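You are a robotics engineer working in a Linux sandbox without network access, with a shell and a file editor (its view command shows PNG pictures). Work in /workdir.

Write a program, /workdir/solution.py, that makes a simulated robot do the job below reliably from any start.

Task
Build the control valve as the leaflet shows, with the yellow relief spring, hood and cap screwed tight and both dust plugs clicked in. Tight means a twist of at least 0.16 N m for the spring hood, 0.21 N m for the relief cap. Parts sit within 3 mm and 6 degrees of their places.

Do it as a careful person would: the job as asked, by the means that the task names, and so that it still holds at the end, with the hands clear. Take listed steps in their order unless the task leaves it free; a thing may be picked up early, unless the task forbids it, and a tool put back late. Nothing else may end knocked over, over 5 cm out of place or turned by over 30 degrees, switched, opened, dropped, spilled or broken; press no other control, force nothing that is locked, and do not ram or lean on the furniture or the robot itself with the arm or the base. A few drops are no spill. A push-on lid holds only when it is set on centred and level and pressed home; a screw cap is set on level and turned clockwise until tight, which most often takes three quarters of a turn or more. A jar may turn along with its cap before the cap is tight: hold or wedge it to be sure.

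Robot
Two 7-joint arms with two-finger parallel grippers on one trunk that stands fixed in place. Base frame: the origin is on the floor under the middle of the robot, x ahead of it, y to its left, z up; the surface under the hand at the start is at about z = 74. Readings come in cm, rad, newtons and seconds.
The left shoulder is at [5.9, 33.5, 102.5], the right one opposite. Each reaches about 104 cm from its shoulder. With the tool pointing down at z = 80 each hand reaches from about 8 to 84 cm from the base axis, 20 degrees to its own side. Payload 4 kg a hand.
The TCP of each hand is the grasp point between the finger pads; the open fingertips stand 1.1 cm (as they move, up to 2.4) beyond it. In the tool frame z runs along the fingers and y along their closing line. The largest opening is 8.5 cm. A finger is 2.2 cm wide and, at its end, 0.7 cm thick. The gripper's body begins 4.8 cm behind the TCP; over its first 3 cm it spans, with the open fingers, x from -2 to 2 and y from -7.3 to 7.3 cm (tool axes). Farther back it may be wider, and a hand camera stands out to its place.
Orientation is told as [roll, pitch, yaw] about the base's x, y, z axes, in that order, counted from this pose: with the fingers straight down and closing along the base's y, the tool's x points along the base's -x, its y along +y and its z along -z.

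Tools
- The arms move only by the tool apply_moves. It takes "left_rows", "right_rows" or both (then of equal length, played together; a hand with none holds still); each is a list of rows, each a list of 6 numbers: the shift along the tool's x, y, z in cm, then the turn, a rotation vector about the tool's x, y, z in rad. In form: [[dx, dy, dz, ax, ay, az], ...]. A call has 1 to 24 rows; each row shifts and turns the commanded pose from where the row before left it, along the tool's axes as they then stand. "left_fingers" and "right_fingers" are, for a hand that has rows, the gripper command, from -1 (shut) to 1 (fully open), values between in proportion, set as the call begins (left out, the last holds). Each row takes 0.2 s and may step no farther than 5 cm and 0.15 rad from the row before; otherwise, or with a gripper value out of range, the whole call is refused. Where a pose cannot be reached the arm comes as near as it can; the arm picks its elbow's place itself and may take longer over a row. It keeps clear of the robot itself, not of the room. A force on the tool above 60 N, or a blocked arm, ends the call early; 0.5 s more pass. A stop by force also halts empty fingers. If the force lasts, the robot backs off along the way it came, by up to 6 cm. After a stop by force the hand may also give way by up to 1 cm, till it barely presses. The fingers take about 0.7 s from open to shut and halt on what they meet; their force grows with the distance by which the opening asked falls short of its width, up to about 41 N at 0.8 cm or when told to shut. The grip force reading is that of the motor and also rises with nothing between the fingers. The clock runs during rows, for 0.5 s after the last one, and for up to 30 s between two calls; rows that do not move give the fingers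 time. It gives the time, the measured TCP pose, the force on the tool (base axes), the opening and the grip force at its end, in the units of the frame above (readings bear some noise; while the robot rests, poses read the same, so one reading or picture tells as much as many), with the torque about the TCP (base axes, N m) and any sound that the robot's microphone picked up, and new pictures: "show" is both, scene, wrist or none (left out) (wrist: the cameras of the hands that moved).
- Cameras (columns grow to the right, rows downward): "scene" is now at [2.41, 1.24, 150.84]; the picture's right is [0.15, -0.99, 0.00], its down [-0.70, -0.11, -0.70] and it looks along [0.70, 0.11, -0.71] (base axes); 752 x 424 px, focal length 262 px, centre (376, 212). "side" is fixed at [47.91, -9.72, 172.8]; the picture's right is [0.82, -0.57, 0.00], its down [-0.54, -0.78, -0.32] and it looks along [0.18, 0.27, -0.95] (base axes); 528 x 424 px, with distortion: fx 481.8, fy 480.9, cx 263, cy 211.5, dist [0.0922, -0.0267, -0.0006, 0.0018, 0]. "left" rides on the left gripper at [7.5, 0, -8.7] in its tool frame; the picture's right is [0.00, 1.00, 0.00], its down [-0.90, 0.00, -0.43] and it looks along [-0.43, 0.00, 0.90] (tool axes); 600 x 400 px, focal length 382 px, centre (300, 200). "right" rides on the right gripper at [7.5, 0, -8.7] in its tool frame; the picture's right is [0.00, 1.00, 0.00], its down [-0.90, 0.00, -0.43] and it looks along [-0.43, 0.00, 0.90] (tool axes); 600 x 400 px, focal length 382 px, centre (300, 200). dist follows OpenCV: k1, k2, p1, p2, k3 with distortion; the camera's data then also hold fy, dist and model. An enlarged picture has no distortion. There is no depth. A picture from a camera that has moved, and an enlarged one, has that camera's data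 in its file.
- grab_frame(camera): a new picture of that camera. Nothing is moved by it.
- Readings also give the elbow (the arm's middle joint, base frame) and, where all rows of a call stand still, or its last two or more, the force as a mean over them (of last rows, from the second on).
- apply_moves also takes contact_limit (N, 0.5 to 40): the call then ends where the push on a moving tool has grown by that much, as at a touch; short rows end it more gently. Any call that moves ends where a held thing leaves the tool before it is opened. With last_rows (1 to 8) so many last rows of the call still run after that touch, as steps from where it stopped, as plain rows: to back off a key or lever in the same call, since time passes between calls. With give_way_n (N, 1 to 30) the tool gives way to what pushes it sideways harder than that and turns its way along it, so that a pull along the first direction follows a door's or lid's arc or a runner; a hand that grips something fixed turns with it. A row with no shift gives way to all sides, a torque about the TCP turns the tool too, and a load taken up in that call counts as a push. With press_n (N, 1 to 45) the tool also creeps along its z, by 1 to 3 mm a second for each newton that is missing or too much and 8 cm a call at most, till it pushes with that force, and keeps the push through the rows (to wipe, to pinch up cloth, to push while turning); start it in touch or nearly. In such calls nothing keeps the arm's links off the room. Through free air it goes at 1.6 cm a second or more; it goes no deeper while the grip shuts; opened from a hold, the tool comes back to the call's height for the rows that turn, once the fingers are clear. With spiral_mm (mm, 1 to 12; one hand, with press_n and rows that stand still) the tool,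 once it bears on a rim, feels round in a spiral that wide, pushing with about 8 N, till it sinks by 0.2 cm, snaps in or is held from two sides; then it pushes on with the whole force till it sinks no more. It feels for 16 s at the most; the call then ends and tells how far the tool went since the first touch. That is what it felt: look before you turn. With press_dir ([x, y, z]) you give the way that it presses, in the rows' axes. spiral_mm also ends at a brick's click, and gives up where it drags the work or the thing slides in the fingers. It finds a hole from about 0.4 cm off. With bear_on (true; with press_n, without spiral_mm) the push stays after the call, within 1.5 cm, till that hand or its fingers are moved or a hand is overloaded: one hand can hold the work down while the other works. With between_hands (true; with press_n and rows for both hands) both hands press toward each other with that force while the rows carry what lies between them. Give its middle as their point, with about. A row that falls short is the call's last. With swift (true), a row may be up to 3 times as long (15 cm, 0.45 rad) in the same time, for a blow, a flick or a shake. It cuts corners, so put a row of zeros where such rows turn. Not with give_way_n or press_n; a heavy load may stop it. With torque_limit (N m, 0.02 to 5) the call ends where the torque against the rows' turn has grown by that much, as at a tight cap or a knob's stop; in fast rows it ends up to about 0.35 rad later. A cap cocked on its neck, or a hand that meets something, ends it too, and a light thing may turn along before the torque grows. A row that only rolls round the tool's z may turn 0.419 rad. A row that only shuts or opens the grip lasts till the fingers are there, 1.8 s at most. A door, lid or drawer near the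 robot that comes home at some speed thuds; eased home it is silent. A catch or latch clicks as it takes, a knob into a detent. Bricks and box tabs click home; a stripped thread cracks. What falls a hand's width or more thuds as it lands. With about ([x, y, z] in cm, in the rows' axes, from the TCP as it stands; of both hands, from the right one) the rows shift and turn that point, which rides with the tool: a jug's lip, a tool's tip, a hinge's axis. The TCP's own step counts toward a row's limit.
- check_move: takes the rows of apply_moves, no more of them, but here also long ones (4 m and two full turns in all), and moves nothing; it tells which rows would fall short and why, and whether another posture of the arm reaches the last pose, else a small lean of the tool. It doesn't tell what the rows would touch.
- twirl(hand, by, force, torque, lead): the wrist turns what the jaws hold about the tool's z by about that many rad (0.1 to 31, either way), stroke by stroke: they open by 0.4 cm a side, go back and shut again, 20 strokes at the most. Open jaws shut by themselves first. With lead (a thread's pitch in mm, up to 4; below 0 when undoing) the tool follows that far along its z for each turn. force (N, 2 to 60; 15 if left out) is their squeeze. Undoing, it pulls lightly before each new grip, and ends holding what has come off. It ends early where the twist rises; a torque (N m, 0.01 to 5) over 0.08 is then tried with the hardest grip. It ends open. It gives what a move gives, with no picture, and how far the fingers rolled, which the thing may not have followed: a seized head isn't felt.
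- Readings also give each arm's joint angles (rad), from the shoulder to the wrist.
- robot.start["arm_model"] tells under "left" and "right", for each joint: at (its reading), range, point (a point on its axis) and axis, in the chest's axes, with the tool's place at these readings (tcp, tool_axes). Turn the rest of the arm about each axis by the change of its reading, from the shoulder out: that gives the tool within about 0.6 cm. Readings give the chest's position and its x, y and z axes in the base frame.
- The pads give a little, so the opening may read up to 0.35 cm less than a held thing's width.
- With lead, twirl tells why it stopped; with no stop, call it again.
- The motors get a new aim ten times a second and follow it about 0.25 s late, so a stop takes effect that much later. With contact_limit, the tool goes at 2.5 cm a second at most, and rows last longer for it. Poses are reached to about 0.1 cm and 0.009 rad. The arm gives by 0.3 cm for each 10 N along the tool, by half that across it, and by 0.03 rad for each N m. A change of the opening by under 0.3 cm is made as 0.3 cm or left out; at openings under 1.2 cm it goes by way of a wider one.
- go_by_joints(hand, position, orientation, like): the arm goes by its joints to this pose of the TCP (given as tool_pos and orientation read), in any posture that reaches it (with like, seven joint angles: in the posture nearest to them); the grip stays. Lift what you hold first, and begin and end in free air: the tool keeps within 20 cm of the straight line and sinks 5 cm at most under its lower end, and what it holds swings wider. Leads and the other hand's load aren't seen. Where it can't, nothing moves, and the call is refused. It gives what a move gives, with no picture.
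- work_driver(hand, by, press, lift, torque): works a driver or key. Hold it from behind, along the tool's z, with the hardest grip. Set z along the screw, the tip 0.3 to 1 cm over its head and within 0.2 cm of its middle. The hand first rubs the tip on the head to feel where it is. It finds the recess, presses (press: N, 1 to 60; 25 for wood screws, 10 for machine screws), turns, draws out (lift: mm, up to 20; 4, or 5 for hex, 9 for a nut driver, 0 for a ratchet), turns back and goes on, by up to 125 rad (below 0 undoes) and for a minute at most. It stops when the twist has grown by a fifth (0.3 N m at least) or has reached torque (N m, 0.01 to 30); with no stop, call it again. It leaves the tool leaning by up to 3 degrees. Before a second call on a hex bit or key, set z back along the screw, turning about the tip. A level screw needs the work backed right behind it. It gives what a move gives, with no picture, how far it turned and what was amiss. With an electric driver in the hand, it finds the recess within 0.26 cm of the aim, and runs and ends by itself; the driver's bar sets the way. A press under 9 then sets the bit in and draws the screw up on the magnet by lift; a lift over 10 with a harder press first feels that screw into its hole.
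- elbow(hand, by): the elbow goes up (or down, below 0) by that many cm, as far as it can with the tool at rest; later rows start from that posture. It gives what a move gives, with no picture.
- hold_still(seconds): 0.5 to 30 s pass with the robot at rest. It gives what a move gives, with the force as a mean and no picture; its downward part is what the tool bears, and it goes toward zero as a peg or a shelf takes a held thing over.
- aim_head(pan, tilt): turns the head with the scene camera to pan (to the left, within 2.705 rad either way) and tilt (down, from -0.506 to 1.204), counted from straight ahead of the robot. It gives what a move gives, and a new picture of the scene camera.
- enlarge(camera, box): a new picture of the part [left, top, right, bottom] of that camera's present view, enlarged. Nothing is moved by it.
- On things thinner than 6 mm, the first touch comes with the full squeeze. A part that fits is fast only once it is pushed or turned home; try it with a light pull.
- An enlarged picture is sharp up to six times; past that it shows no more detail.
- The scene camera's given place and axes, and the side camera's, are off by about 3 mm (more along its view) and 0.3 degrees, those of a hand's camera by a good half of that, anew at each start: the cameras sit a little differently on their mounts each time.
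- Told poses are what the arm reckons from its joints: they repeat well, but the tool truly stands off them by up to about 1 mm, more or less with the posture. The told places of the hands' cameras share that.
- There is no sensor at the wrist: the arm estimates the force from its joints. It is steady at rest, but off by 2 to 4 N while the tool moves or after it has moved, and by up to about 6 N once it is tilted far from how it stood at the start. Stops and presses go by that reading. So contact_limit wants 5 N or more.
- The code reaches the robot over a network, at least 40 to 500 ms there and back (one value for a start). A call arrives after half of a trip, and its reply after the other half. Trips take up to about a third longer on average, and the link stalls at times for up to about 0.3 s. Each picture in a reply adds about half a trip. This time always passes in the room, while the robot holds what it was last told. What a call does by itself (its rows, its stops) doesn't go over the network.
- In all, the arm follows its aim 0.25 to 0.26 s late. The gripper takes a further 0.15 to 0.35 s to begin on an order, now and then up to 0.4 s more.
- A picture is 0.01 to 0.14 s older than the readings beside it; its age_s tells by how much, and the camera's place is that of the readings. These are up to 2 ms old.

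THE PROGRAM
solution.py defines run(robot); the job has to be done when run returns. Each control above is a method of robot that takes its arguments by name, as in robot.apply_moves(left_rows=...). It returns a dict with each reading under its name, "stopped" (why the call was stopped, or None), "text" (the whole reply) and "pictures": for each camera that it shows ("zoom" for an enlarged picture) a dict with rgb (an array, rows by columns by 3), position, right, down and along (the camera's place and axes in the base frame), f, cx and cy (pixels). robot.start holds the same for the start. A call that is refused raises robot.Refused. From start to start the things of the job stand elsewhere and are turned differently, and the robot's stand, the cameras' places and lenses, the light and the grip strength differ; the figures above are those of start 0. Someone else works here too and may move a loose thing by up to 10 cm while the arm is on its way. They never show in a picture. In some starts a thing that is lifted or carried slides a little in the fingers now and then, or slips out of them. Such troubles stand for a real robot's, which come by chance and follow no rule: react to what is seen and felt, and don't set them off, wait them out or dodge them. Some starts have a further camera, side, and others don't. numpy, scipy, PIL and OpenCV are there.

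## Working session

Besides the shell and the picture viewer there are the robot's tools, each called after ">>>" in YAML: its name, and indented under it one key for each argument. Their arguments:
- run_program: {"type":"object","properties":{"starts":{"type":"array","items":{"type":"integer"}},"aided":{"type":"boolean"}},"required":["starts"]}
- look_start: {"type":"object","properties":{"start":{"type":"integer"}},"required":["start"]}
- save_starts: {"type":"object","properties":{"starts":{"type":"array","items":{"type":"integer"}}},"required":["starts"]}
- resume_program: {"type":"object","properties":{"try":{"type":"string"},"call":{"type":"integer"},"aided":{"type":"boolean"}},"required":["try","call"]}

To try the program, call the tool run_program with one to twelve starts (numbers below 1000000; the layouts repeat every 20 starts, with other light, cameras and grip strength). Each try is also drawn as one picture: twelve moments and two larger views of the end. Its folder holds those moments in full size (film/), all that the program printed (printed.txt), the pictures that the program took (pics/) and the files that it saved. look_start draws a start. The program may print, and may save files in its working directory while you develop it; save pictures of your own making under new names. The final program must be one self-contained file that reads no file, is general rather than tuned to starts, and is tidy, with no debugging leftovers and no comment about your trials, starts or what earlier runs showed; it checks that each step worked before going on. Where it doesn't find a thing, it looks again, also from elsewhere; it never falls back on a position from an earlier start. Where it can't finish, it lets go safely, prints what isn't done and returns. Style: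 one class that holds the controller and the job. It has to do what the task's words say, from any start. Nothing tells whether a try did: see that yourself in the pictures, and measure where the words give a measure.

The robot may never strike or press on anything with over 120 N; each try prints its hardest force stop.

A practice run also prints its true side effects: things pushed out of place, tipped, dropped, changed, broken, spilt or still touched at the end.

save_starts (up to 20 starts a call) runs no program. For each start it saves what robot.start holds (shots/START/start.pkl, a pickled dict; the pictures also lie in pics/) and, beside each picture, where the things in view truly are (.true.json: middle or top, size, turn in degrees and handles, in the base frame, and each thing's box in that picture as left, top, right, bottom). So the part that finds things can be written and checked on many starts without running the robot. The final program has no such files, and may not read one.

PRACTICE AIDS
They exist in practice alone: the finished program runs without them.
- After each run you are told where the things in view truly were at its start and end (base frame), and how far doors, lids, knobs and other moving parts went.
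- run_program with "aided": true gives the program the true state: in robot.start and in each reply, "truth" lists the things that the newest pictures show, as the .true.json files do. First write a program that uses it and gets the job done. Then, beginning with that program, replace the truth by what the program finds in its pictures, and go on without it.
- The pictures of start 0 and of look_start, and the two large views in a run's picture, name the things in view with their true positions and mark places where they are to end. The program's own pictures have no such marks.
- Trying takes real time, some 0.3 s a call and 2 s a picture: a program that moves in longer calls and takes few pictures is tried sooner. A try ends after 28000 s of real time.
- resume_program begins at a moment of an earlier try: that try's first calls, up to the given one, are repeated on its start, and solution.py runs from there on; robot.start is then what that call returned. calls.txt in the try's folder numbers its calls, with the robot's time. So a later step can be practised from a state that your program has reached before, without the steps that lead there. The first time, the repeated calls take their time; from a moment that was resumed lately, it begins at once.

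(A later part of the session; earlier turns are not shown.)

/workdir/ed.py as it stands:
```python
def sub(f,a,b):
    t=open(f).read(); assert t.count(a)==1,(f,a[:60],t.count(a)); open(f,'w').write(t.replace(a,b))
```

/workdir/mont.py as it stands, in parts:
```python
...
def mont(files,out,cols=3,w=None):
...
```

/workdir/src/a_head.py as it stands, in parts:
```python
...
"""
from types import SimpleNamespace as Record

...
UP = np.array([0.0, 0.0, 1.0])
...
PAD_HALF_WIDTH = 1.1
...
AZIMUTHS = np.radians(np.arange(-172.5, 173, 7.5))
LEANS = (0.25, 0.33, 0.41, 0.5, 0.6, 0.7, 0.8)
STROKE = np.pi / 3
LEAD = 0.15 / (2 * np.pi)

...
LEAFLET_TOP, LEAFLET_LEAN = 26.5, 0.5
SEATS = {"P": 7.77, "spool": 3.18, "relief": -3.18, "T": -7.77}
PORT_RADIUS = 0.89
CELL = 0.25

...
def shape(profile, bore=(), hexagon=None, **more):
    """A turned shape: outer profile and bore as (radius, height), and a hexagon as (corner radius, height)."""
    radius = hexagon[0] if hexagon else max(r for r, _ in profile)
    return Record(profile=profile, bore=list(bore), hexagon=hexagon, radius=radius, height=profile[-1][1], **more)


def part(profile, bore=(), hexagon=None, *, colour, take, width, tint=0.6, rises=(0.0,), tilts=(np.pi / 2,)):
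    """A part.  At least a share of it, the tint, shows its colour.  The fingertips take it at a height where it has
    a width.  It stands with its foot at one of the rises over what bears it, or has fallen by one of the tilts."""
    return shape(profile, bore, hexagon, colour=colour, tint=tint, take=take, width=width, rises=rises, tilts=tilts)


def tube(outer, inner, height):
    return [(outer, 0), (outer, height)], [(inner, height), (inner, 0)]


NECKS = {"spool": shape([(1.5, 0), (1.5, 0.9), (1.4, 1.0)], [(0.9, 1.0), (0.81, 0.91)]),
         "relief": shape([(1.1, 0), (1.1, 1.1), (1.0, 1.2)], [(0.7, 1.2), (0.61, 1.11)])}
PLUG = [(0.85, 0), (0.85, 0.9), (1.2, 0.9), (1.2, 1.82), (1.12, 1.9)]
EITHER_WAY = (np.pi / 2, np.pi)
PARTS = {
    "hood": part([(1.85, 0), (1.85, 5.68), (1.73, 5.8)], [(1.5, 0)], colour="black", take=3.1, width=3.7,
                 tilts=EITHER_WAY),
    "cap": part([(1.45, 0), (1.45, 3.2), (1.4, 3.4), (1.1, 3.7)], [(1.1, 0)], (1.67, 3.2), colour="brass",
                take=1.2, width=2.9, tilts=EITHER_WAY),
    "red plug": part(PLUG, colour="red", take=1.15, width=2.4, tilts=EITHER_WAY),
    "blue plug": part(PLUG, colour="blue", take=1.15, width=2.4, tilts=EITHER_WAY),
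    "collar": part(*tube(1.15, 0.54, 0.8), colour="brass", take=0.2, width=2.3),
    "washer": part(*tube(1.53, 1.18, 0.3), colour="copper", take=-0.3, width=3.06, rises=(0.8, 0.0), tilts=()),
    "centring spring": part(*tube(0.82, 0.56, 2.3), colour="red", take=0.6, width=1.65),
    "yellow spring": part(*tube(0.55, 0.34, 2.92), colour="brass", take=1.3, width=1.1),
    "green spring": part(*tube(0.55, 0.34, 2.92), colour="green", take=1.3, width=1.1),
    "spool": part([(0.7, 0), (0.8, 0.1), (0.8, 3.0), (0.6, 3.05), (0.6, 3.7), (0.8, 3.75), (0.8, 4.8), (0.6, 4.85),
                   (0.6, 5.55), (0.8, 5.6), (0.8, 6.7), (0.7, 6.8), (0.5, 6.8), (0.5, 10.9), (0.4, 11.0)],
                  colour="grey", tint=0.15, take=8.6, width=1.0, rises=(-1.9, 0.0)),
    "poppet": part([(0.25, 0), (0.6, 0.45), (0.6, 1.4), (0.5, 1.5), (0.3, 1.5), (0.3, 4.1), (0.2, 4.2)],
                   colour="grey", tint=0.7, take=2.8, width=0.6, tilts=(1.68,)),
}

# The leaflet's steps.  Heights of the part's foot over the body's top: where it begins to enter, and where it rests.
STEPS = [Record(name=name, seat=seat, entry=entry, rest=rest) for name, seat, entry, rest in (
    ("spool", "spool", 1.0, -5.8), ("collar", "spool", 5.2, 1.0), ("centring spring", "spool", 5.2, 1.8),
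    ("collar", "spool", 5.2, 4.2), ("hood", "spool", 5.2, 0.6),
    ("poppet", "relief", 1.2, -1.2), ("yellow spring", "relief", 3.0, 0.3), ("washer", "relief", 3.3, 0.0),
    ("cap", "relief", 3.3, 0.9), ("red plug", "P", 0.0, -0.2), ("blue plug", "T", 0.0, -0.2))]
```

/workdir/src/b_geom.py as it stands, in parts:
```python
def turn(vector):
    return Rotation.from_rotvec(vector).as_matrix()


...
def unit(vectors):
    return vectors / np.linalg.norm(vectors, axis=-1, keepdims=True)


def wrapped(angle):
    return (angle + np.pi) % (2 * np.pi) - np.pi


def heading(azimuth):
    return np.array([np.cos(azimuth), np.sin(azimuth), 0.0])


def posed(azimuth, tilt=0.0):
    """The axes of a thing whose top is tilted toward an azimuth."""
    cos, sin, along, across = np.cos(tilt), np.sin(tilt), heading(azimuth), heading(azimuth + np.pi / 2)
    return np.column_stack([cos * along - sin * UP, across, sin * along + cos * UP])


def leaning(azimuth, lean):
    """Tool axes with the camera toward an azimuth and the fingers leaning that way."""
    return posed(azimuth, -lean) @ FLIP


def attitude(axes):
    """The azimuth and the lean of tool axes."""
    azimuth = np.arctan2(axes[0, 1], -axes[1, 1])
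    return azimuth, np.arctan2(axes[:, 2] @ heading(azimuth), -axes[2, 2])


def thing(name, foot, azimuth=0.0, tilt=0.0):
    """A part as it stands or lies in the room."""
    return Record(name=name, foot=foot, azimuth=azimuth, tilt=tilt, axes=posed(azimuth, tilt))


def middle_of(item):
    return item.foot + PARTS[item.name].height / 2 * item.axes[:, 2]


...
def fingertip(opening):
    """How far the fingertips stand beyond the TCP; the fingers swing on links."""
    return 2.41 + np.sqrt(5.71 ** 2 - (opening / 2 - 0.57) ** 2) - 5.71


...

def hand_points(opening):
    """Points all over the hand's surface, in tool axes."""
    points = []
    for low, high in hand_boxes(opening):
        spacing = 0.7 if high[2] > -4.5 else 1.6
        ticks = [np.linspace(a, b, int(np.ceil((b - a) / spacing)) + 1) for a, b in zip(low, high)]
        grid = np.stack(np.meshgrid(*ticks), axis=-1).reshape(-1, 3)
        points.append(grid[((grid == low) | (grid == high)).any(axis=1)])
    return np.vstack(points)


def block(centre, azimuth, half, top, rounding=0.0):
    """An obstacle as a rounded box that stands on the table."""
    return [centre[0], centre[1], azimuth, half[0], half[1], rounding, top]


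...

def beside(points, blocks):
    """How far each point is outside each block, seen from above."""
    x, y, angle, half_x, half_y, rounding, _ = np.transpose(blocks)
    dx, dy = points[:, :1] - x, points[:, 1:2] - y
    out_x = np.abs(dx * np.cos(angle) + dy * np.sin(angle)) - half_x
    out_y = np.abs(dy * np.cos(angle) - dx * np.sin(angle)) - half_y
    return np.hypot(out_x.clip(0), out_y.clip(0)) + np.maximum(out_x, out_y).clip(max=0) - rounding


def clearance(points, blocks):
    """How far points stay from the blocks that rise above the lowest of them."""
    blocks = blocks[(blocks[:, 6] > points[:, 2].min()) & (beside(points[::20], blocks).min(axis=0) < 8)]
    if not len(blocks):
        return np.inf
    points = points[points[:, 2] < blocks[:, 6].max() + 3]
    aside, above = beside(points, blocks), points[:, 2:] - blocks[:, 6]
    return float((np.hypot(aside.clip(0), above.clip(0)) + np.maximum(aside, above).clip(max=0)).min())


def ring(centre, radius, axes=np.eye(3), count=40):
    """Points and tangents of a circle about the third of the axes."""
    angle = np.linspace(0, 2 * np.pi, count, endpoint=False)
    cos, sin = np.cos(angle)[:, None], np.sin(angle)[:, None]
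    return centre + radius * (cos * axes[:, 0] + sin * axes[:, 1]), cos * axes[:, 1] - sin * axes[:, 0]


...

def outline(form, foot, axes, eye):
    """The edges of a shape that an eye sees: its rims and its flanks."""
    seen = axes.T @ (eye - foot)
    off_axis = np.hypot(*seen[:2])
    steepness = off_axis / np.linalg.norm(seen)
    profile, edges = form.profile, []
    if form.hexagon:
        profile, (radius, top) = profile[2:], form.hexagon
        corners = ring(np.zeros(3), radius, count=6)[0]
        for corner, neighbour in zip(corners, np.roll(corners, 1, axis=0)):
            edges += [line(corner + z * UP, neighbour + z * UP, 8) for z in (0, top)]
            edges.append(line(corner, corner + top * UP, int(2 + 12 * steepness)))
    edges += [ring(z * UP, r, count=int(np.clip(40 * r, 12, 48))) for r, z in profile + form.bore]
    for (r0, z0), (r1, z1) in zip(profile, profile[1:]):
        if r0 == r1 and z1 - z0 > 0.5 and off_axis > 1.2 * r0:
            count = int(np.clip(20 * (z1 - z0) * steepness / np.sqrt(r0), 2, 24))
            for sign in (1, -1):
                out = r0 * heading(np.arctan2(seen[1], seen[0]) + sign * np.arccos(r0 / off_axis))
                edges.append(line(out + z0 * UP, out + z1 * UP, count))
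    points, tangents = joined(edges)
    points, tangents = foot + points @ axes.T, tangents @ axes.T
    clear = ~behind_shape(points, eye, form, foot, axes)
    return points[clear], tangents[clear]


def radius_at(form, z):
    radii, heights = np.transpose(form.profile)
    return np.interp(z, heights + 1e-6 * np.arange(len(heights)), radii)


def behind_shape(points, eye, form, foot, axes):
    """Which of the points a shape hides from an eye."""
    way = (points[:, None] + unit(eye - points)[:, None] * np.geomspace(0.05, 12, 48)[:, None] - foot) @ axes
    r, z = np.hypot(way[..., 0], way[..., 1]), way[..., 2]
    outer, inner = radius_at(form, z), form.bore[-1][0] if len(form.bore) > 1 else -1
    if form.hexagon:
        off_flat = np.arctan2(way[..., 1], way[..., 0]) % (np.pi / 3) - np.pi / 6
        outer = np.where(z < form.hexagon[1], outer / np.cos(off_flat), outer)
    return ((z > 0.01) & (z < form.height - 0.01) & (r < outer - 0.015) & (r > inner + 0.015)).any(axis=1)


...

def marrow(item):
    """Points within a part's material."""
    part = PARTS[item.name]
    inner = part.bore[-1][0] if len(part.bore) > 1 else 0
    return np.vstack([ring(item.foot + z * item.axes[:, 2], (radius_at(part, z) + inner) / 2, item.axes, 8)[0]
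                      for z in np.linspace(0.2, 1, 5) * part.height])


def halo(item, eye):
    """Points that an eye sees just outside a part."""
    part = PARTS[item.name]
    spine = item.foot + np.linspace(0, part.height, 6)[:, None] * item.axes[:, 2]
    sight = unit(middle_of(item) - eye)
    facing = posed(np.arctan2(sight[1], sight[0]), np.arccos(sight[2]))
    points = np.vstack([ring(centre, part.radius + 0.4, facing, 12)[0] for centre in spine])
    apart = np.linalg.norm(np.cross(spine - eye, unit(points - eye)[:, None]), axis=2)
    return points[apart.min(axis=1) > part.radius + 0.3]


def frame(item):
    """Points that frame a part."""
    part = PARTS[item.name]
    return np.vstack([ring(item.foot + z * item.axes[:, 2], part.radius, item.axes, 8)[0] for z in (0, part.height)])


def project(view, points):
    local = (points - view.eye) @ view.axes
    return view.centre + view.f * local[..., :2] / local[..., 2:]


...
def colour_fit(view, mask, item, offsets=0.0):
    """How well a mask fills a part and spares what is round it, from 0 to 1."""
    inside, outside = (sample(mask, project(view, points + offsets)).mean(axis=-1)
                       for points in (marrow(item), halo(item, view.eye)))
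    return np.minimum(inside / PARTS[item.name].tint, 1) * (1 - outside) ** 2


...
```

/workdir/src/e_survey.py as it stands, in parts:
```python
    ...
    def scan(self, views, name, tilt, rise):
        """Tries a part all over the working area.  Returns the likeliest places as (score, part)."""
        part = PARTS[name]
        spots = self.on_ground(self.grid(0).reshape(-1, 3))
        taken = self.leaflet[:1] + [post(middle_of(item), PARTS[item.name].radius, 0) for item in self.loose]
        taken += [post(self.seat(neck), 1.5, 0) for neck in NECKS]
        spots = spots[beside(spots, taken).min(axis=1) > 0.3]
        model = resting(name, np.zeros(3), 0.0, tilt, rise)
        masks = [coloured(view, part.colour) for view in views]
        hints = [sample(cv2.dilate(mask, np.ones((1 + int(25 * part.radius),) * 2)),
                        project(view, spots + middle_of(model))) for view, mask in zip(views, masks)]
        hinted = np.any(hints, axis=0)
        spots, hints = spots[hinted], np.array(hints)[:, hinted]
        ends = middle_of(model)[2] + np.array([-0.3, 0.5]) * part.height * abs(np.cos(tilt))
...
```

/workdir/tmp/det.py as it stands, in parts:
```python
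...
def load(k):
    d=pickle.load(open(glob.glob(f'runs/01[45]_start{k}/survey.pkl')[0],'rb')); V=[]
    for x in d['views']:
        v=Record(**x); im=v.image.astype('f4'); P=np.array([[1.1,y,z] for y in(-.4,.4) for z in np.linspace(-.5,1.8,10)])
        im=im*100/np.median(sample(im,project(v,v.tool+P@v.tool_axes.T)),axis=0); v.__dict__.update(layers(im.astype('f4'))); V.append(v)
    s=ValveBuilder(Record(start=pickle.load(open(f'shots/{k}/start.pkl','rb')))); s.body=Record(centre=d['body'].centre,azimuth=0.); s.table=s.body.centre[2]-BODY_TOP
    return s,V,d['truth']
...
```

View /workdir/start0/pics/000_side.png

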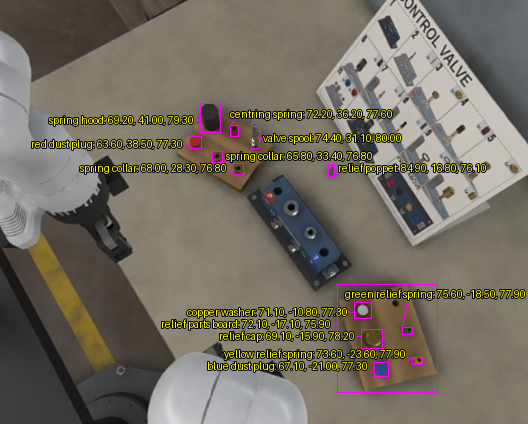

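View /workdir/start0/pics/000_scene.png

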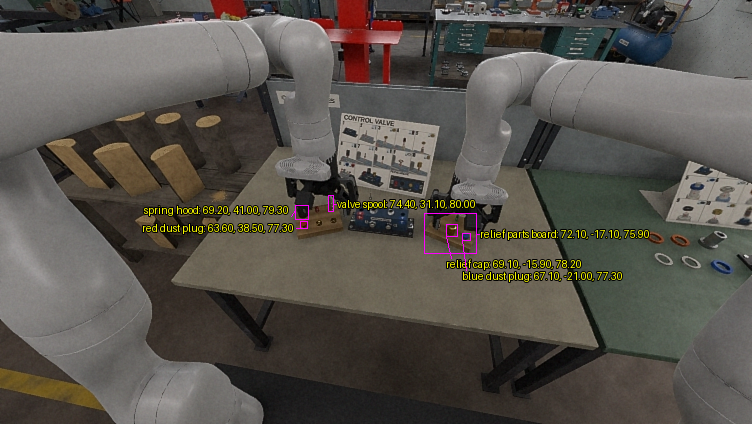

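```bash
cd /workdir && cat > tmp/show.py <<'E'
exec(open('tmp/det.py').read().split("if __name__")[0])
k=int(sys.argv[1]); s,V,T=load(k); fs=[]
for i in map(int,sys.argv[2:]):
    cv2.imwrite(f'tmp/s{i}.png',V[i].image.clip(0,255).astype('u1')[...,::-1]); fs.append(f'tmp/s{i}.png')
print(' '.join(fs))
for n,ts in T.items():
    for t in ts: print(n,t['centre'],t['yaw'],t['foot_top_z'])
E
OMP_NUM_THREADS=1 python3 tmp/show.py 3 6 5 12 11 && python3 mont.py 2 1200 tmp/s6.png tmp/s5.png tmp/s12.png tmp/s11.png; cat mont.py truth.py
```

```text
tmp/s6.png tmp/s5.png tmp/s12.png tmp/s11.png
valve spool [71.9, 21.8, 80.0] -57.0 [74.5, 85.5]
spring collar [66.0, 18.0, 76.8] -57.0 [76.4, 77.2]
spring collar [63.0, 22.6, 76.8] -57.0 [76.4, 77.2]
centring spring [68.9, 26.4, 77.6] -57.0 [76.4, 78.8]
red dust plug [59.9, 27.2, 77.3] -57.0 [76.4, 78.3]
green relief spring [76.3, -30.9, 77.9] -112.0 [76.4, 79.4]
relief cap [69.9, -28.2, 78.2] -112.0 [76.4, 80.1]
yellow relief spring [74.3, -36.0, 77.9] -112.0 [76.4, 79.4]
spring hood [65.1, 30.6, 79.3] -57.0 [76.4, 82.2]
blue dust plug [67.8, -33.3, 77.3] -112.0 [76.4, 78.3]
spool parts board [65.7, 24.3, 75.8] -57.0 [74.0, 77.6]
relief parts board [72.8, -29.5, 75.9] -112.0 [74.0, 77.8]
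relief poppet [70.2, -9.7, 76.1] -106.0 [74.0, 78.2]
copper washer [71.9, -23.1, 77.3] -112.0 [77.2, 77.5]
leaflet [101.0, -3.9, 87.3] -101.0 [74.0, 100.5]
import sys,cv2,numpy as np
def mont(files,out,cols=3,w=None):
    ims=[cv2.imread(f) if isinstance(f,str) else f for f in files]
    W=w or max(i.shape[1] for i in ims)
    ims=[cv2.resize(i,(W,int(i.shape[0]*W/i.shape[1])),interpolation=cv2.INTER_AREA) for i in ims]
    H=max(i.shape[0] for i in ims); rows=(len(ims)+cols-1)//cols
    M=np.zeros((rows*H,cols*W,3),'u1')
    for k,i in enumerate(ims):
        if isinstance(files[k],str): cv2.putText(i,files[k].split('/')[-1][:-4],(3,14),0,.45,(0,255,255),1)
        M[k//cols*H:k//cols*H+i.shape[0],k%cols*W:k%cols*W+W]=i
    cv2.imwrite(out,M)
if __name__=='__main__':
    mont(sys.argv[3:],'/workdir/tmp/m.png',int(sys.argv[1]),int(sys.argv[2]) or None)
import json,glob,pickle
import numpy as np
def truth(s):
    d={}
    for f in sorted(glob.glob(f'shots/{s}/pics/*.true.json')):
        for t in json.load(open(f))['things']:
            d[(t['name'],tuple(t['centre']))]=t
    return list(d.values())
if __name__=='__main__':
  for s in range(20):
    st=pickle.load(open(f'shots/{s}/start.pkl','rb'))
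    print('---',s,list(st['pictures']),st['left_tool_pos'],st['right_tool_pos'],st['chest position'],st['head pan, tilt'])
    for t in sorted(truth(s),key=lambda t:t['name']):
        print('   ',t['name'],t['centre'],t['size'],t['yaw'],t['tilt'],t['foot_top_z'], {k:v for k,v in t.items() if k not in('name','centre','size','yaw','tilt','foot_top_z','box')})
```

View /workdir/tmp/m.png

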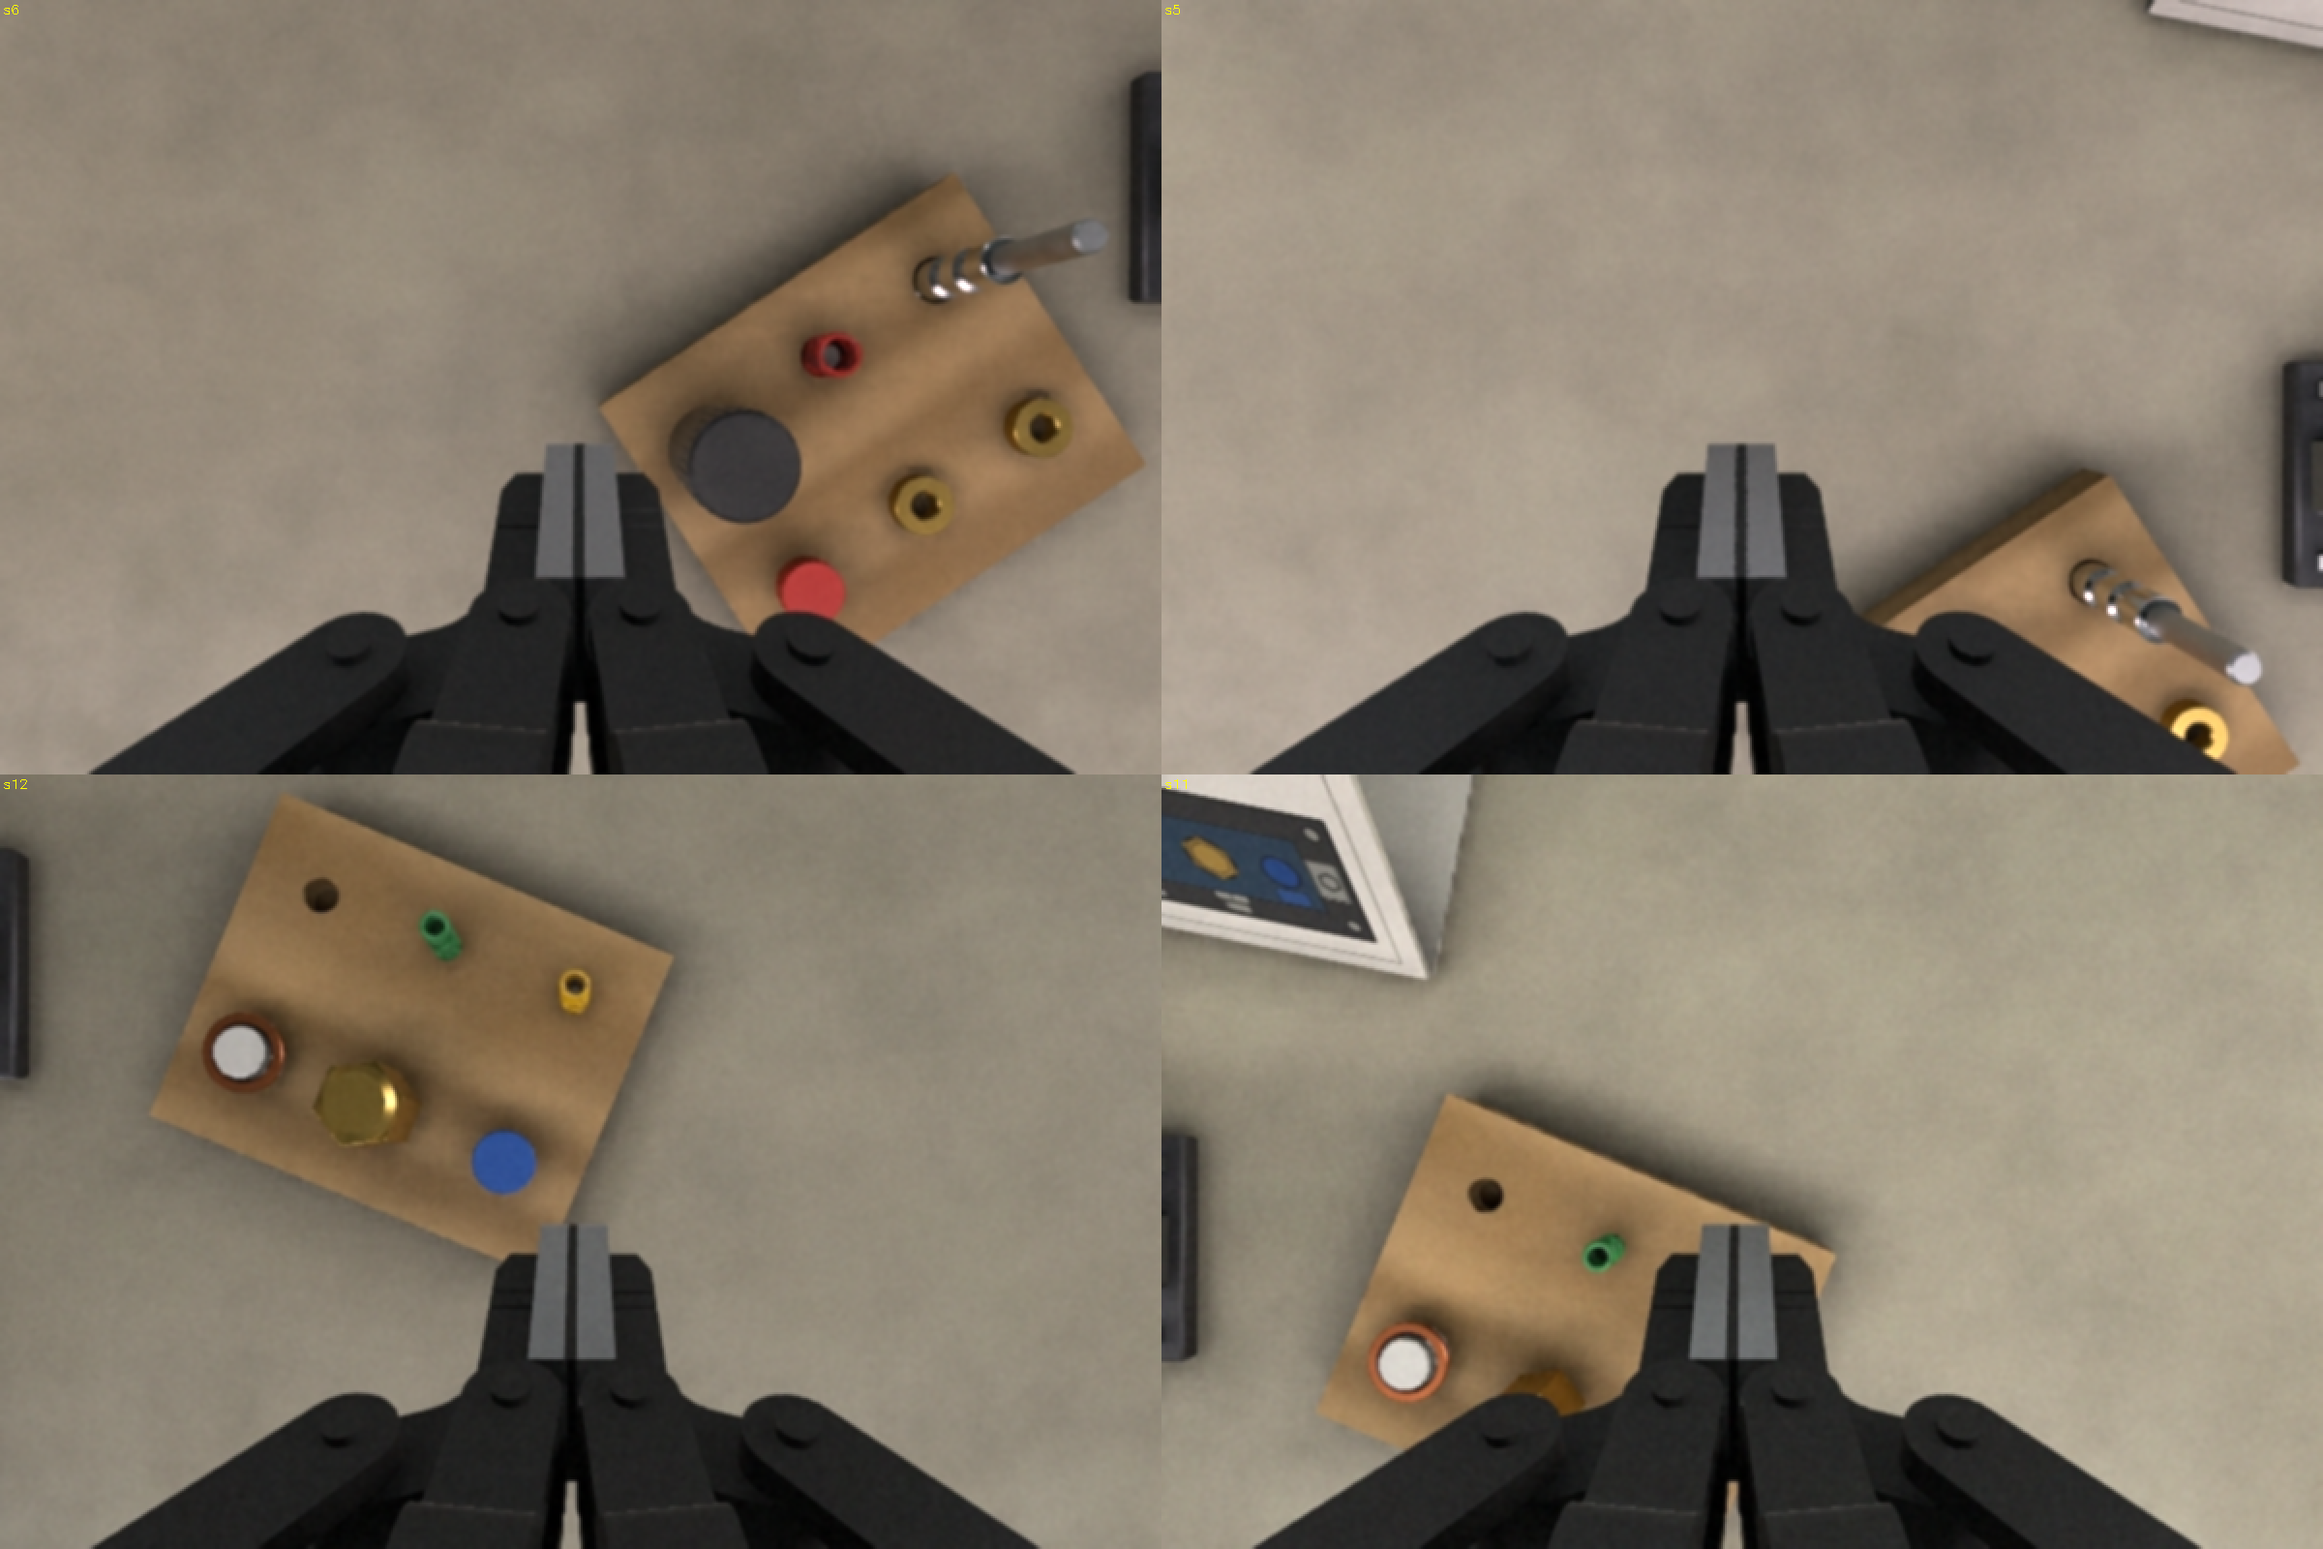

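```bash
cd /workdir
for d in runs/012_start*; do awk '/ pick /{n=$3" "$4} / grip /{print n,$3}' $d/log.txt; done | sed -E 's/ (left|right)//' | awk '{w=$NF; $NF=""; if(!($0 in lo)||w<lo[$0])lo[$0]=w; if(w>hi[$0])hi[$0]=w} END{for(k in lo)print k,lo[k],hi[k]}'; grep -h "inserted\|spiralled [a-z ]*\[" runs/012_start*/log.txt | grep -v TRUTH | sed -E 's/^\[[0-9.]*\] //' | awk -F'[][]' '{split($2,a,","); k=$1; s[k]=s[k] a[3]} END{for(k in s)print k":"s[k]}' | sort; grep -h "left the tool" runs/012*/log.txt | cut -c1-300; grep -h snap runs/012*/log.txt | head -2 | cut -c1-300
```

```text
centring spring  1.59 1.68
spool  0.96 1.01
cap  2.87 2.92
relief spring  1.08 1.12
blue plug  2.34 2.4
washer  3.04 3.1
hood  3.6 3.69
collar  2.23 2.29
red plug  2.34 2.4
poppet  0.59 0.61
inserted blue plug : -0.18 -0.11 -0.28 -0.12 -0.19 -0.37 -0.27 -0.15 -0.15 -0.22
inserted cap : 1.64 1.6 1.26 1.26 1.26 1.25 1.27 1.27 1.19 1.0 1.01 1.13 1.16 1.29 1.28 1.3 1.3 0.97 1.45 1.33 1.29 1.3 1.31 1.3 1.01 1.32 1.34 0.99
inserted centring spring : 1.93 1.88 1.76 1.9 1.77 1.9 1.83 1.81 1.88 1.88 1.91 1.87
inserted collar : 1.05 4.34 1.11 4.33 0.95 4.1 1.13 4.34 1.1 4.28 1.1 4.28 1.0 4.24 1.02 4.23 1.09 4.37 1.05 4.43 1.09 4.31 1.13 4.35
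inserted hood : 0.72 0.72 0.95 0.94 0.95 0.94 0.94 0.95 0.77 0.71 0.73 0.64 0.65 0.68 0.55 0.73 0.71
inserted poppet : -0.93 -1.14 -0.88 -1.12 -1.16 -1.19 -1.15 -1.14 -1.08 -1.04
inserted red plug : -0.2 -0.08 -0.25 -0.15 -0.24 -0.2 -0.21 -0.09 -0.32 -0.23
inserted relief spring : 0.28 0.28 0.29 0.3 0.33 0.27 0.24 0.26 0.22 0.32 0.32
inserted spool : -5.68 -5.69 -5.77 -5.65 -5.71 -5.74 -5.79 -5.75 -5.75 -5.74 -5.67 -5.69
inserted washer : 0.62 0.47 0.43 1.15 0.91 0.88 0.48 0.44 1.0 0.43 0.52 0.52 0.6 0.46
spiralled cap : 1.03
[333.2]    ! apply_moves stopped in row 6 (right hand): the held thing left the tool; the commanded pose is now the measured one []
[220.1]    ! apply_moves stopped in row 5 (left hand): the held thing left the tool; the commanded pose is now the measured one []
[390.1]    ! apply_moves  ['heard: snap']
[438.6]    ! apply_moves  ['heard: snap']
```

```bash
cd /workdir && cat > tmp/p1.py <<'E'
import re
from ed import sub
A='src/a_head.py'; B='src/b_geom.py'; C='src/c_move.py'; D='src/d_see.py'; E_='src/e_survey.py'
s=open(A).read()
i=s.index('NECKS = {')
s=s[:i]+'''PLUG = [(0.85, 0), (0.85, 0.9), (1.2, 0.9), (1.2, 1.82), (1.12, 1.9)]
EITHER_WAY = (np.pi / 2, np.pi)
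PARTS = {
    "hood": part([(1.85, 0), (1.85, 5.68), (1.73, 5.8)], [(1.5, 0)], colour="black", take=3.1, width=3.7,
                 tilts=EITHER_WAY),
    "red plug": part(PLUG, colour="red", take=1.15, width=2.4, tilts=EITHER_WAY),
    "blue plug": part(PLUG, colour="blue", take=1.15, width=2.4, tilts=EITHER_WAY),
    "collar": part(*tube(1.15, 0.54, 0.8), colour="brass", take=0.2, width=2.3),
    "washer": part(*tube(1.53, 1.18, 0.3), colour="copper", take=-0.3, width=3.06, rises=(0.8, 0.0), tilts=()),
    "centring spring": part(*tube(0.82, 0.56, 2.3), colour="red", take=0.6, width=1.65),
    "yellow spring": part(*tube(0.55, 0.34, 2.92), colour="brass", take=1.3, width=1.1),
    "green spring": part(*tube(0.55, 0.34, 2.92), colour="green", take=1.3, width=1.1),
    "cap": part([(1.45, 0), (1.45, 3.2), (1.4, 3.4), (1.1, 3.7)], [(1.1, 0)], (1.67, 3.2), colour="brass",
                take=1.2, width=2.9, tilts=EITHER_WAY),
    "spool": part([(0.7, 0), (0.8, 0.1), (0.8, 3.0), (0.6, 3.05), (0.6, 3.7), (0.8, 3.75), (0.8, 4.8), (0.6, 4.85),
                   (0.6, 5.55), (0.8, 5.6), (0.8, 6.7), (0.7, 6.8), (0.5, 6.8), (0.5, 10.9), (0.4, 11.0)],
                  colour="grey", tint=0.15, take=8.6, width=1.0, rises=(-1.9, 0.0)),
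    "poppet": part([(0.25, 0), (0.6, 0.45), (0.6, 1.4), (0.5, 1.5), (0.3, 1.5), (0.3, 4.1), (0.2, 4.2)],
                   colour="grey", tint=0.7, take=2.8, width=0.6, tilts=(1.68,)),
}
NECKS = {"spool neck": shape([(1.5, 0), (1.5, 0.9), (1.4, 1.0)], [(0.9, 1.0), (0.81, 0.91)]),
         "relief neck": shape([(1.1, 0), (1.1, 1.1), (1.0, 1.2)], [(0.7, 1.2), (0.61, 1.11)])}
SHAPES = {**PARTS, **NECKS}
SPARE = "green spring"

# The leaflet's steps, with heights of the part's foot over the body's top: where it begins to enter, where it comes
# to rest, and where it belongs once it is screwed or pressed home.
STEPS = [Record(name=name, seat=seat, kind=kind, entry=entry, rest=rest, home=home)
         for name, seat, kind, entry, rest, home in (
             ("spool", "spool neck", "set", 1.0, -5.8, -5.8),
             ("collar", "spool neck", "set", 5.2, 1.0, 1.0),
             ("centring spring", "spool neck", "set", 5.2, 1.8, 1.8),
             ("collar", "spool neck", "set", 5.2, 4.2, 4.2),
             ("hood", "spool neck", "screw", 5.2, 0.6, 0.0),
             ("poppet", "relief neck", "set", 1.2, -1.2, -1.2),
             ("yellow spring", "relief neck", "set", 3.0, 0.3, 0.3),
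             ("washer", "relief neck", "set", 3.3, 0.0, 0.0),
             ("cap", "relief neck", "screw", 3.3, 0.9, 0.3),
             ("red plug", "P", "click", 0.0, -0.2, -0.9),
             ("blue plug", "T", "click", 0.0, -0.2, -0.9))]
'''
s=s.replace('SEATS = {"P": 7.77, "spool": 3.18, "relief": -3.18, "T": -7.77}','SEATS = {"P": 7.77, "spool neck": 3.18, "relief neck": -3.18, "T": -7.77}')
s=s.replace('from types import','from functools import lru_cache\nfrom types import')
s=s.replace('LEANS = (0.25, 0.33, 0.41, 0.5, 0.6, 0.7, 0.8)','LEANS = (0.25, 0.33, 0.41, 0.5, 0.6, 0.7, 0.8)\nODD_LEANS = (-0.75, -0.6, -0.45, -0.3, 0.3, 0.45, 0.6, 0.75, 0.9, 1.05)\nMOST_TWIST = 2.7')
s=s.replace('PORT_RADIUS = 0.89','PORT_RADIUS = 0.89\nPEG_HEIGHT = 1.4')
open(A,'w').write(s)

sub(B,'''    return Record(name=name, foot=foot, azimuth=azimuth, tilt=tilt, axes=posed(azimuth, tilt))


def middle_of(item):
    return item.foot + PARTS[item.name].height / 2 * item.axes[:, 2]
''','''    form, axes = SHAPES[name], posed(azimuth, tilt) @ turn(np.pi / 6 * lies(tilt) * UP)
    return Record(name=name, form=form, foot=foot, middle=foot + form.height / 2 * axes[:, 2],
                  azimuth=azimuth, tilt=tilt, axes=axes)


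def moved(item, by):
    return thing(item.name, item.foot + by, item.azimuth, item.tilt)
''')
sub(B,'''def thing(name''','''def lies(tilt):
    return abs(np.sin(tilt)) > 0.7


def thing(name''')
sub(B,'''    part = PARTS[name]
    lowest = min(z * np.cos(tilt) - r * abs(np.sin(tilt)) for r, z in part.profile)
    return thing(name, spot - part.height / 2 * np.sin(tilt) * heading(azimuth) + (rise - lowest) * UP, azimuth, tilt)
''','''    form = PARTS[name]
    lowest = min(z * np.cos(tilt) - r * abs(np.sin(tilt)) for r, z in form.profile)
    return thing(name, spot - form.height / 2 * np.sin(tilt) * heading(azimuth) + (rise - lowest) * UP, azimuth, tilt)


def aspects(item):
    """All ways to tell how a part rests, each with an azimuth that the fingers can take it from."""
    if not lies(item.tilt):
        azimuths = wrapped(item.azimuth + STROKE * np.arange(6)) if item.form.hexagon else AZIMUTHS
        return [thing(item.name, item.foot, azimuth, item.tilt) for azimuth in azimuths]
    ends = [(item.foot, item.tilt)] + [(2 * item.middle - item.foot, -item.tilt)] * (len(item.form.bore) > 1)
    return [thing(item.name, foot, wrapped(item.azimuth + about), tilt * np.cos(about))
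            for foot, tilt in ends for about in (0, np.pi)]
''')
sub(B,'def hand_points(opening):','@lru_cache\ndef hand_points(opening):')
sub(B,'''def block(centre''','''def grasp(item, ground, lean):
    """A hold on a part that rests on some ground: its foot in tool axes, and the pitch of its axis there."""
    form, axes = item.form, leaning(item.azimuth, lean)
    if lies(item.tilt):
        corner = item.foot + min(max(form.take, 1.7), form.height - 0.2) * item.axes[:, 2] - 0.6 * UP
    else:
        corner = item.foot + (-min(form.height - 0.2, 2.5) if item.tilt else form.take) * UP
        overlap = frame(item)[:, 2].max() - max(corner[2], item.foot[2] if form.take < 0 else ground)
        corner -= np.sign(lean) * np.clip(0.35 * overlap / abs(np.tan(lean)), 0.2, 0.6) * heading(item.azimuth)
    corner[2] = max(corner[2], ground + 0.1)
    foot = [-np.sign(lean) * PAD_HALF_WIDTH, 0, fingertip(form.width)] + axes.T @ (item.foot - corner)
    return Record(name=item.name, foot=foot, pitch=item.tilt + lean, grounded=corner[2] < ground + 0.15)


def carrying(hold, item):
    """The tool's pose at which a held part stands or lies as given."""
    axes = leaning(item.azimuth, wrapped(hold.pitch - item.tilt))
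    return item.foot - axes @ hold.foot, axes


def carried(hold, place, axes):
    """A held part as it is at a pose of the tool."""
    azimuth, lean = attitude(axes)
    return thing(hold.name, place + axes @ hold.foot, azimuth, hold.pitch - lean)


def block(centre''')
sub(B,'''def beside(points''','''def bounds(item):
    half = item.form.height / 2 * lies(item.tilt)
    return block(item.middle, item.azimuth, (half, 0.0), frame(item)[:, 2].max(), item.form.radius)


def beside(points''')
s=open(B).read()
i=s.index('def clearance('); j=s.index('def ring(')
s=s[:i]+'''def clearances(points, blocks):
    """How far points stay from each of the blocks that they come near."""
    blocks = blocks[(blocks[:, 6] > points[:, 2].min() - 2) & (beside(points[::20], blocks).min(axis=0) < 8)]
    points = points[points[:, 2] < blocks[:, 6].max(initial=points[:, 2].min()) + 2]
    aside, above = beside(points, blocks), points[:, 2:] - blocks[:, 6]
    return (np.hypot(aside.clip(0), above.clip(0)) + np.maximum(aside, above).clip(max=0)).min(axis=0)


'''+s[j:]
s=s.replace('''def outline(form, foot, axes, eye):
    """The edges of a shape that an eye sees: its rims and its flanks."""
''','''def outline(item, eye):
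    """The edges of a thing that an eye sees: its rims and its flanks."""
    form, foot, axes = item.form, item.foot, item.axes
''').replace('behind_shape(points, eye, form, foot, axes)\n','behind_thing(points, eye, item)\n')
s=s.replace('''def behind_shape(points, eye, form, foot, axes):
    """Which of the points a shape hides from an eye."""
    way = (points[:, None] + unit(eye - points)[:, None] * np.geomspace(0.05, 12, 48)[:, None] - foot) @ axes
''','''def behind_thing(points, eye, item):
    """Which of the points a thing hides from an eye."""
    form = item.form
    way = (points[:, None] + unit(eye - points)[:, None] * np.geomspace(0.05, 16, 56)[:, None] - item.foot) @ item.axes
''')
i=s.index('def marrow('); j=s.index('def project(')
s=s[:i]+'''def marrow(item):
    """Points within a part's material."""
    form = item.form
    inner = form.bore[-1][0] if len(form.bore) > 1 else 0
    return np.vstack([ring(item.foot + z * item.axes[:, 2], (radius_at(form, z) + inner) / 2, item.axes, 8)[0]
                      for z in np.linspace(0.2, 1, 5) * form.height])


def halo(item, eye):
    """Points that an eye sees just outside a part."""
    spine = item.foot + np.linspace(0, item.form.height, 6)[:, None] * item.axes[:, 2]
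    sight = unit(item.middle - eye)
    facing = posed(np.arctan2(sight[1], sight[0]), np.arccos(sight[2]))
    points = np.vstack([ring(centre, item.form.radius + 0.4, facing, 12)[0] for centre in spine])
    apart = np.linalg.norm(np.cross(spine - eye, unit(points - eye)[:, None]), axis=2)
    return points[apart.min(axis=1) > item.form.radius + 0.3]


def frame(item):
    """Points that frame a thing."""
    return np.vstack([ring(item.foot + z * item.axes[:, 2], item.form.radius, item.axes, 12)[0]
                      for z in (0, item.form.height)])


'''+s[j:]
s=s.replace('PARTS[item.name].tint','item.form.tint')
open(B,'w').write(s)
E
cat ed.py; PYTHONPATH=. python3 tmp/p1.py && grep -n "PARTS\[" src/b_geom.py
```

```text
def sub(f,a,b):
    t=open(f).read(); assert t.count(a)==1,(f,a[:60],t.count(a)); open(f,'w').write(t.replace(a,b))
58:    form = PARTS[name]
```

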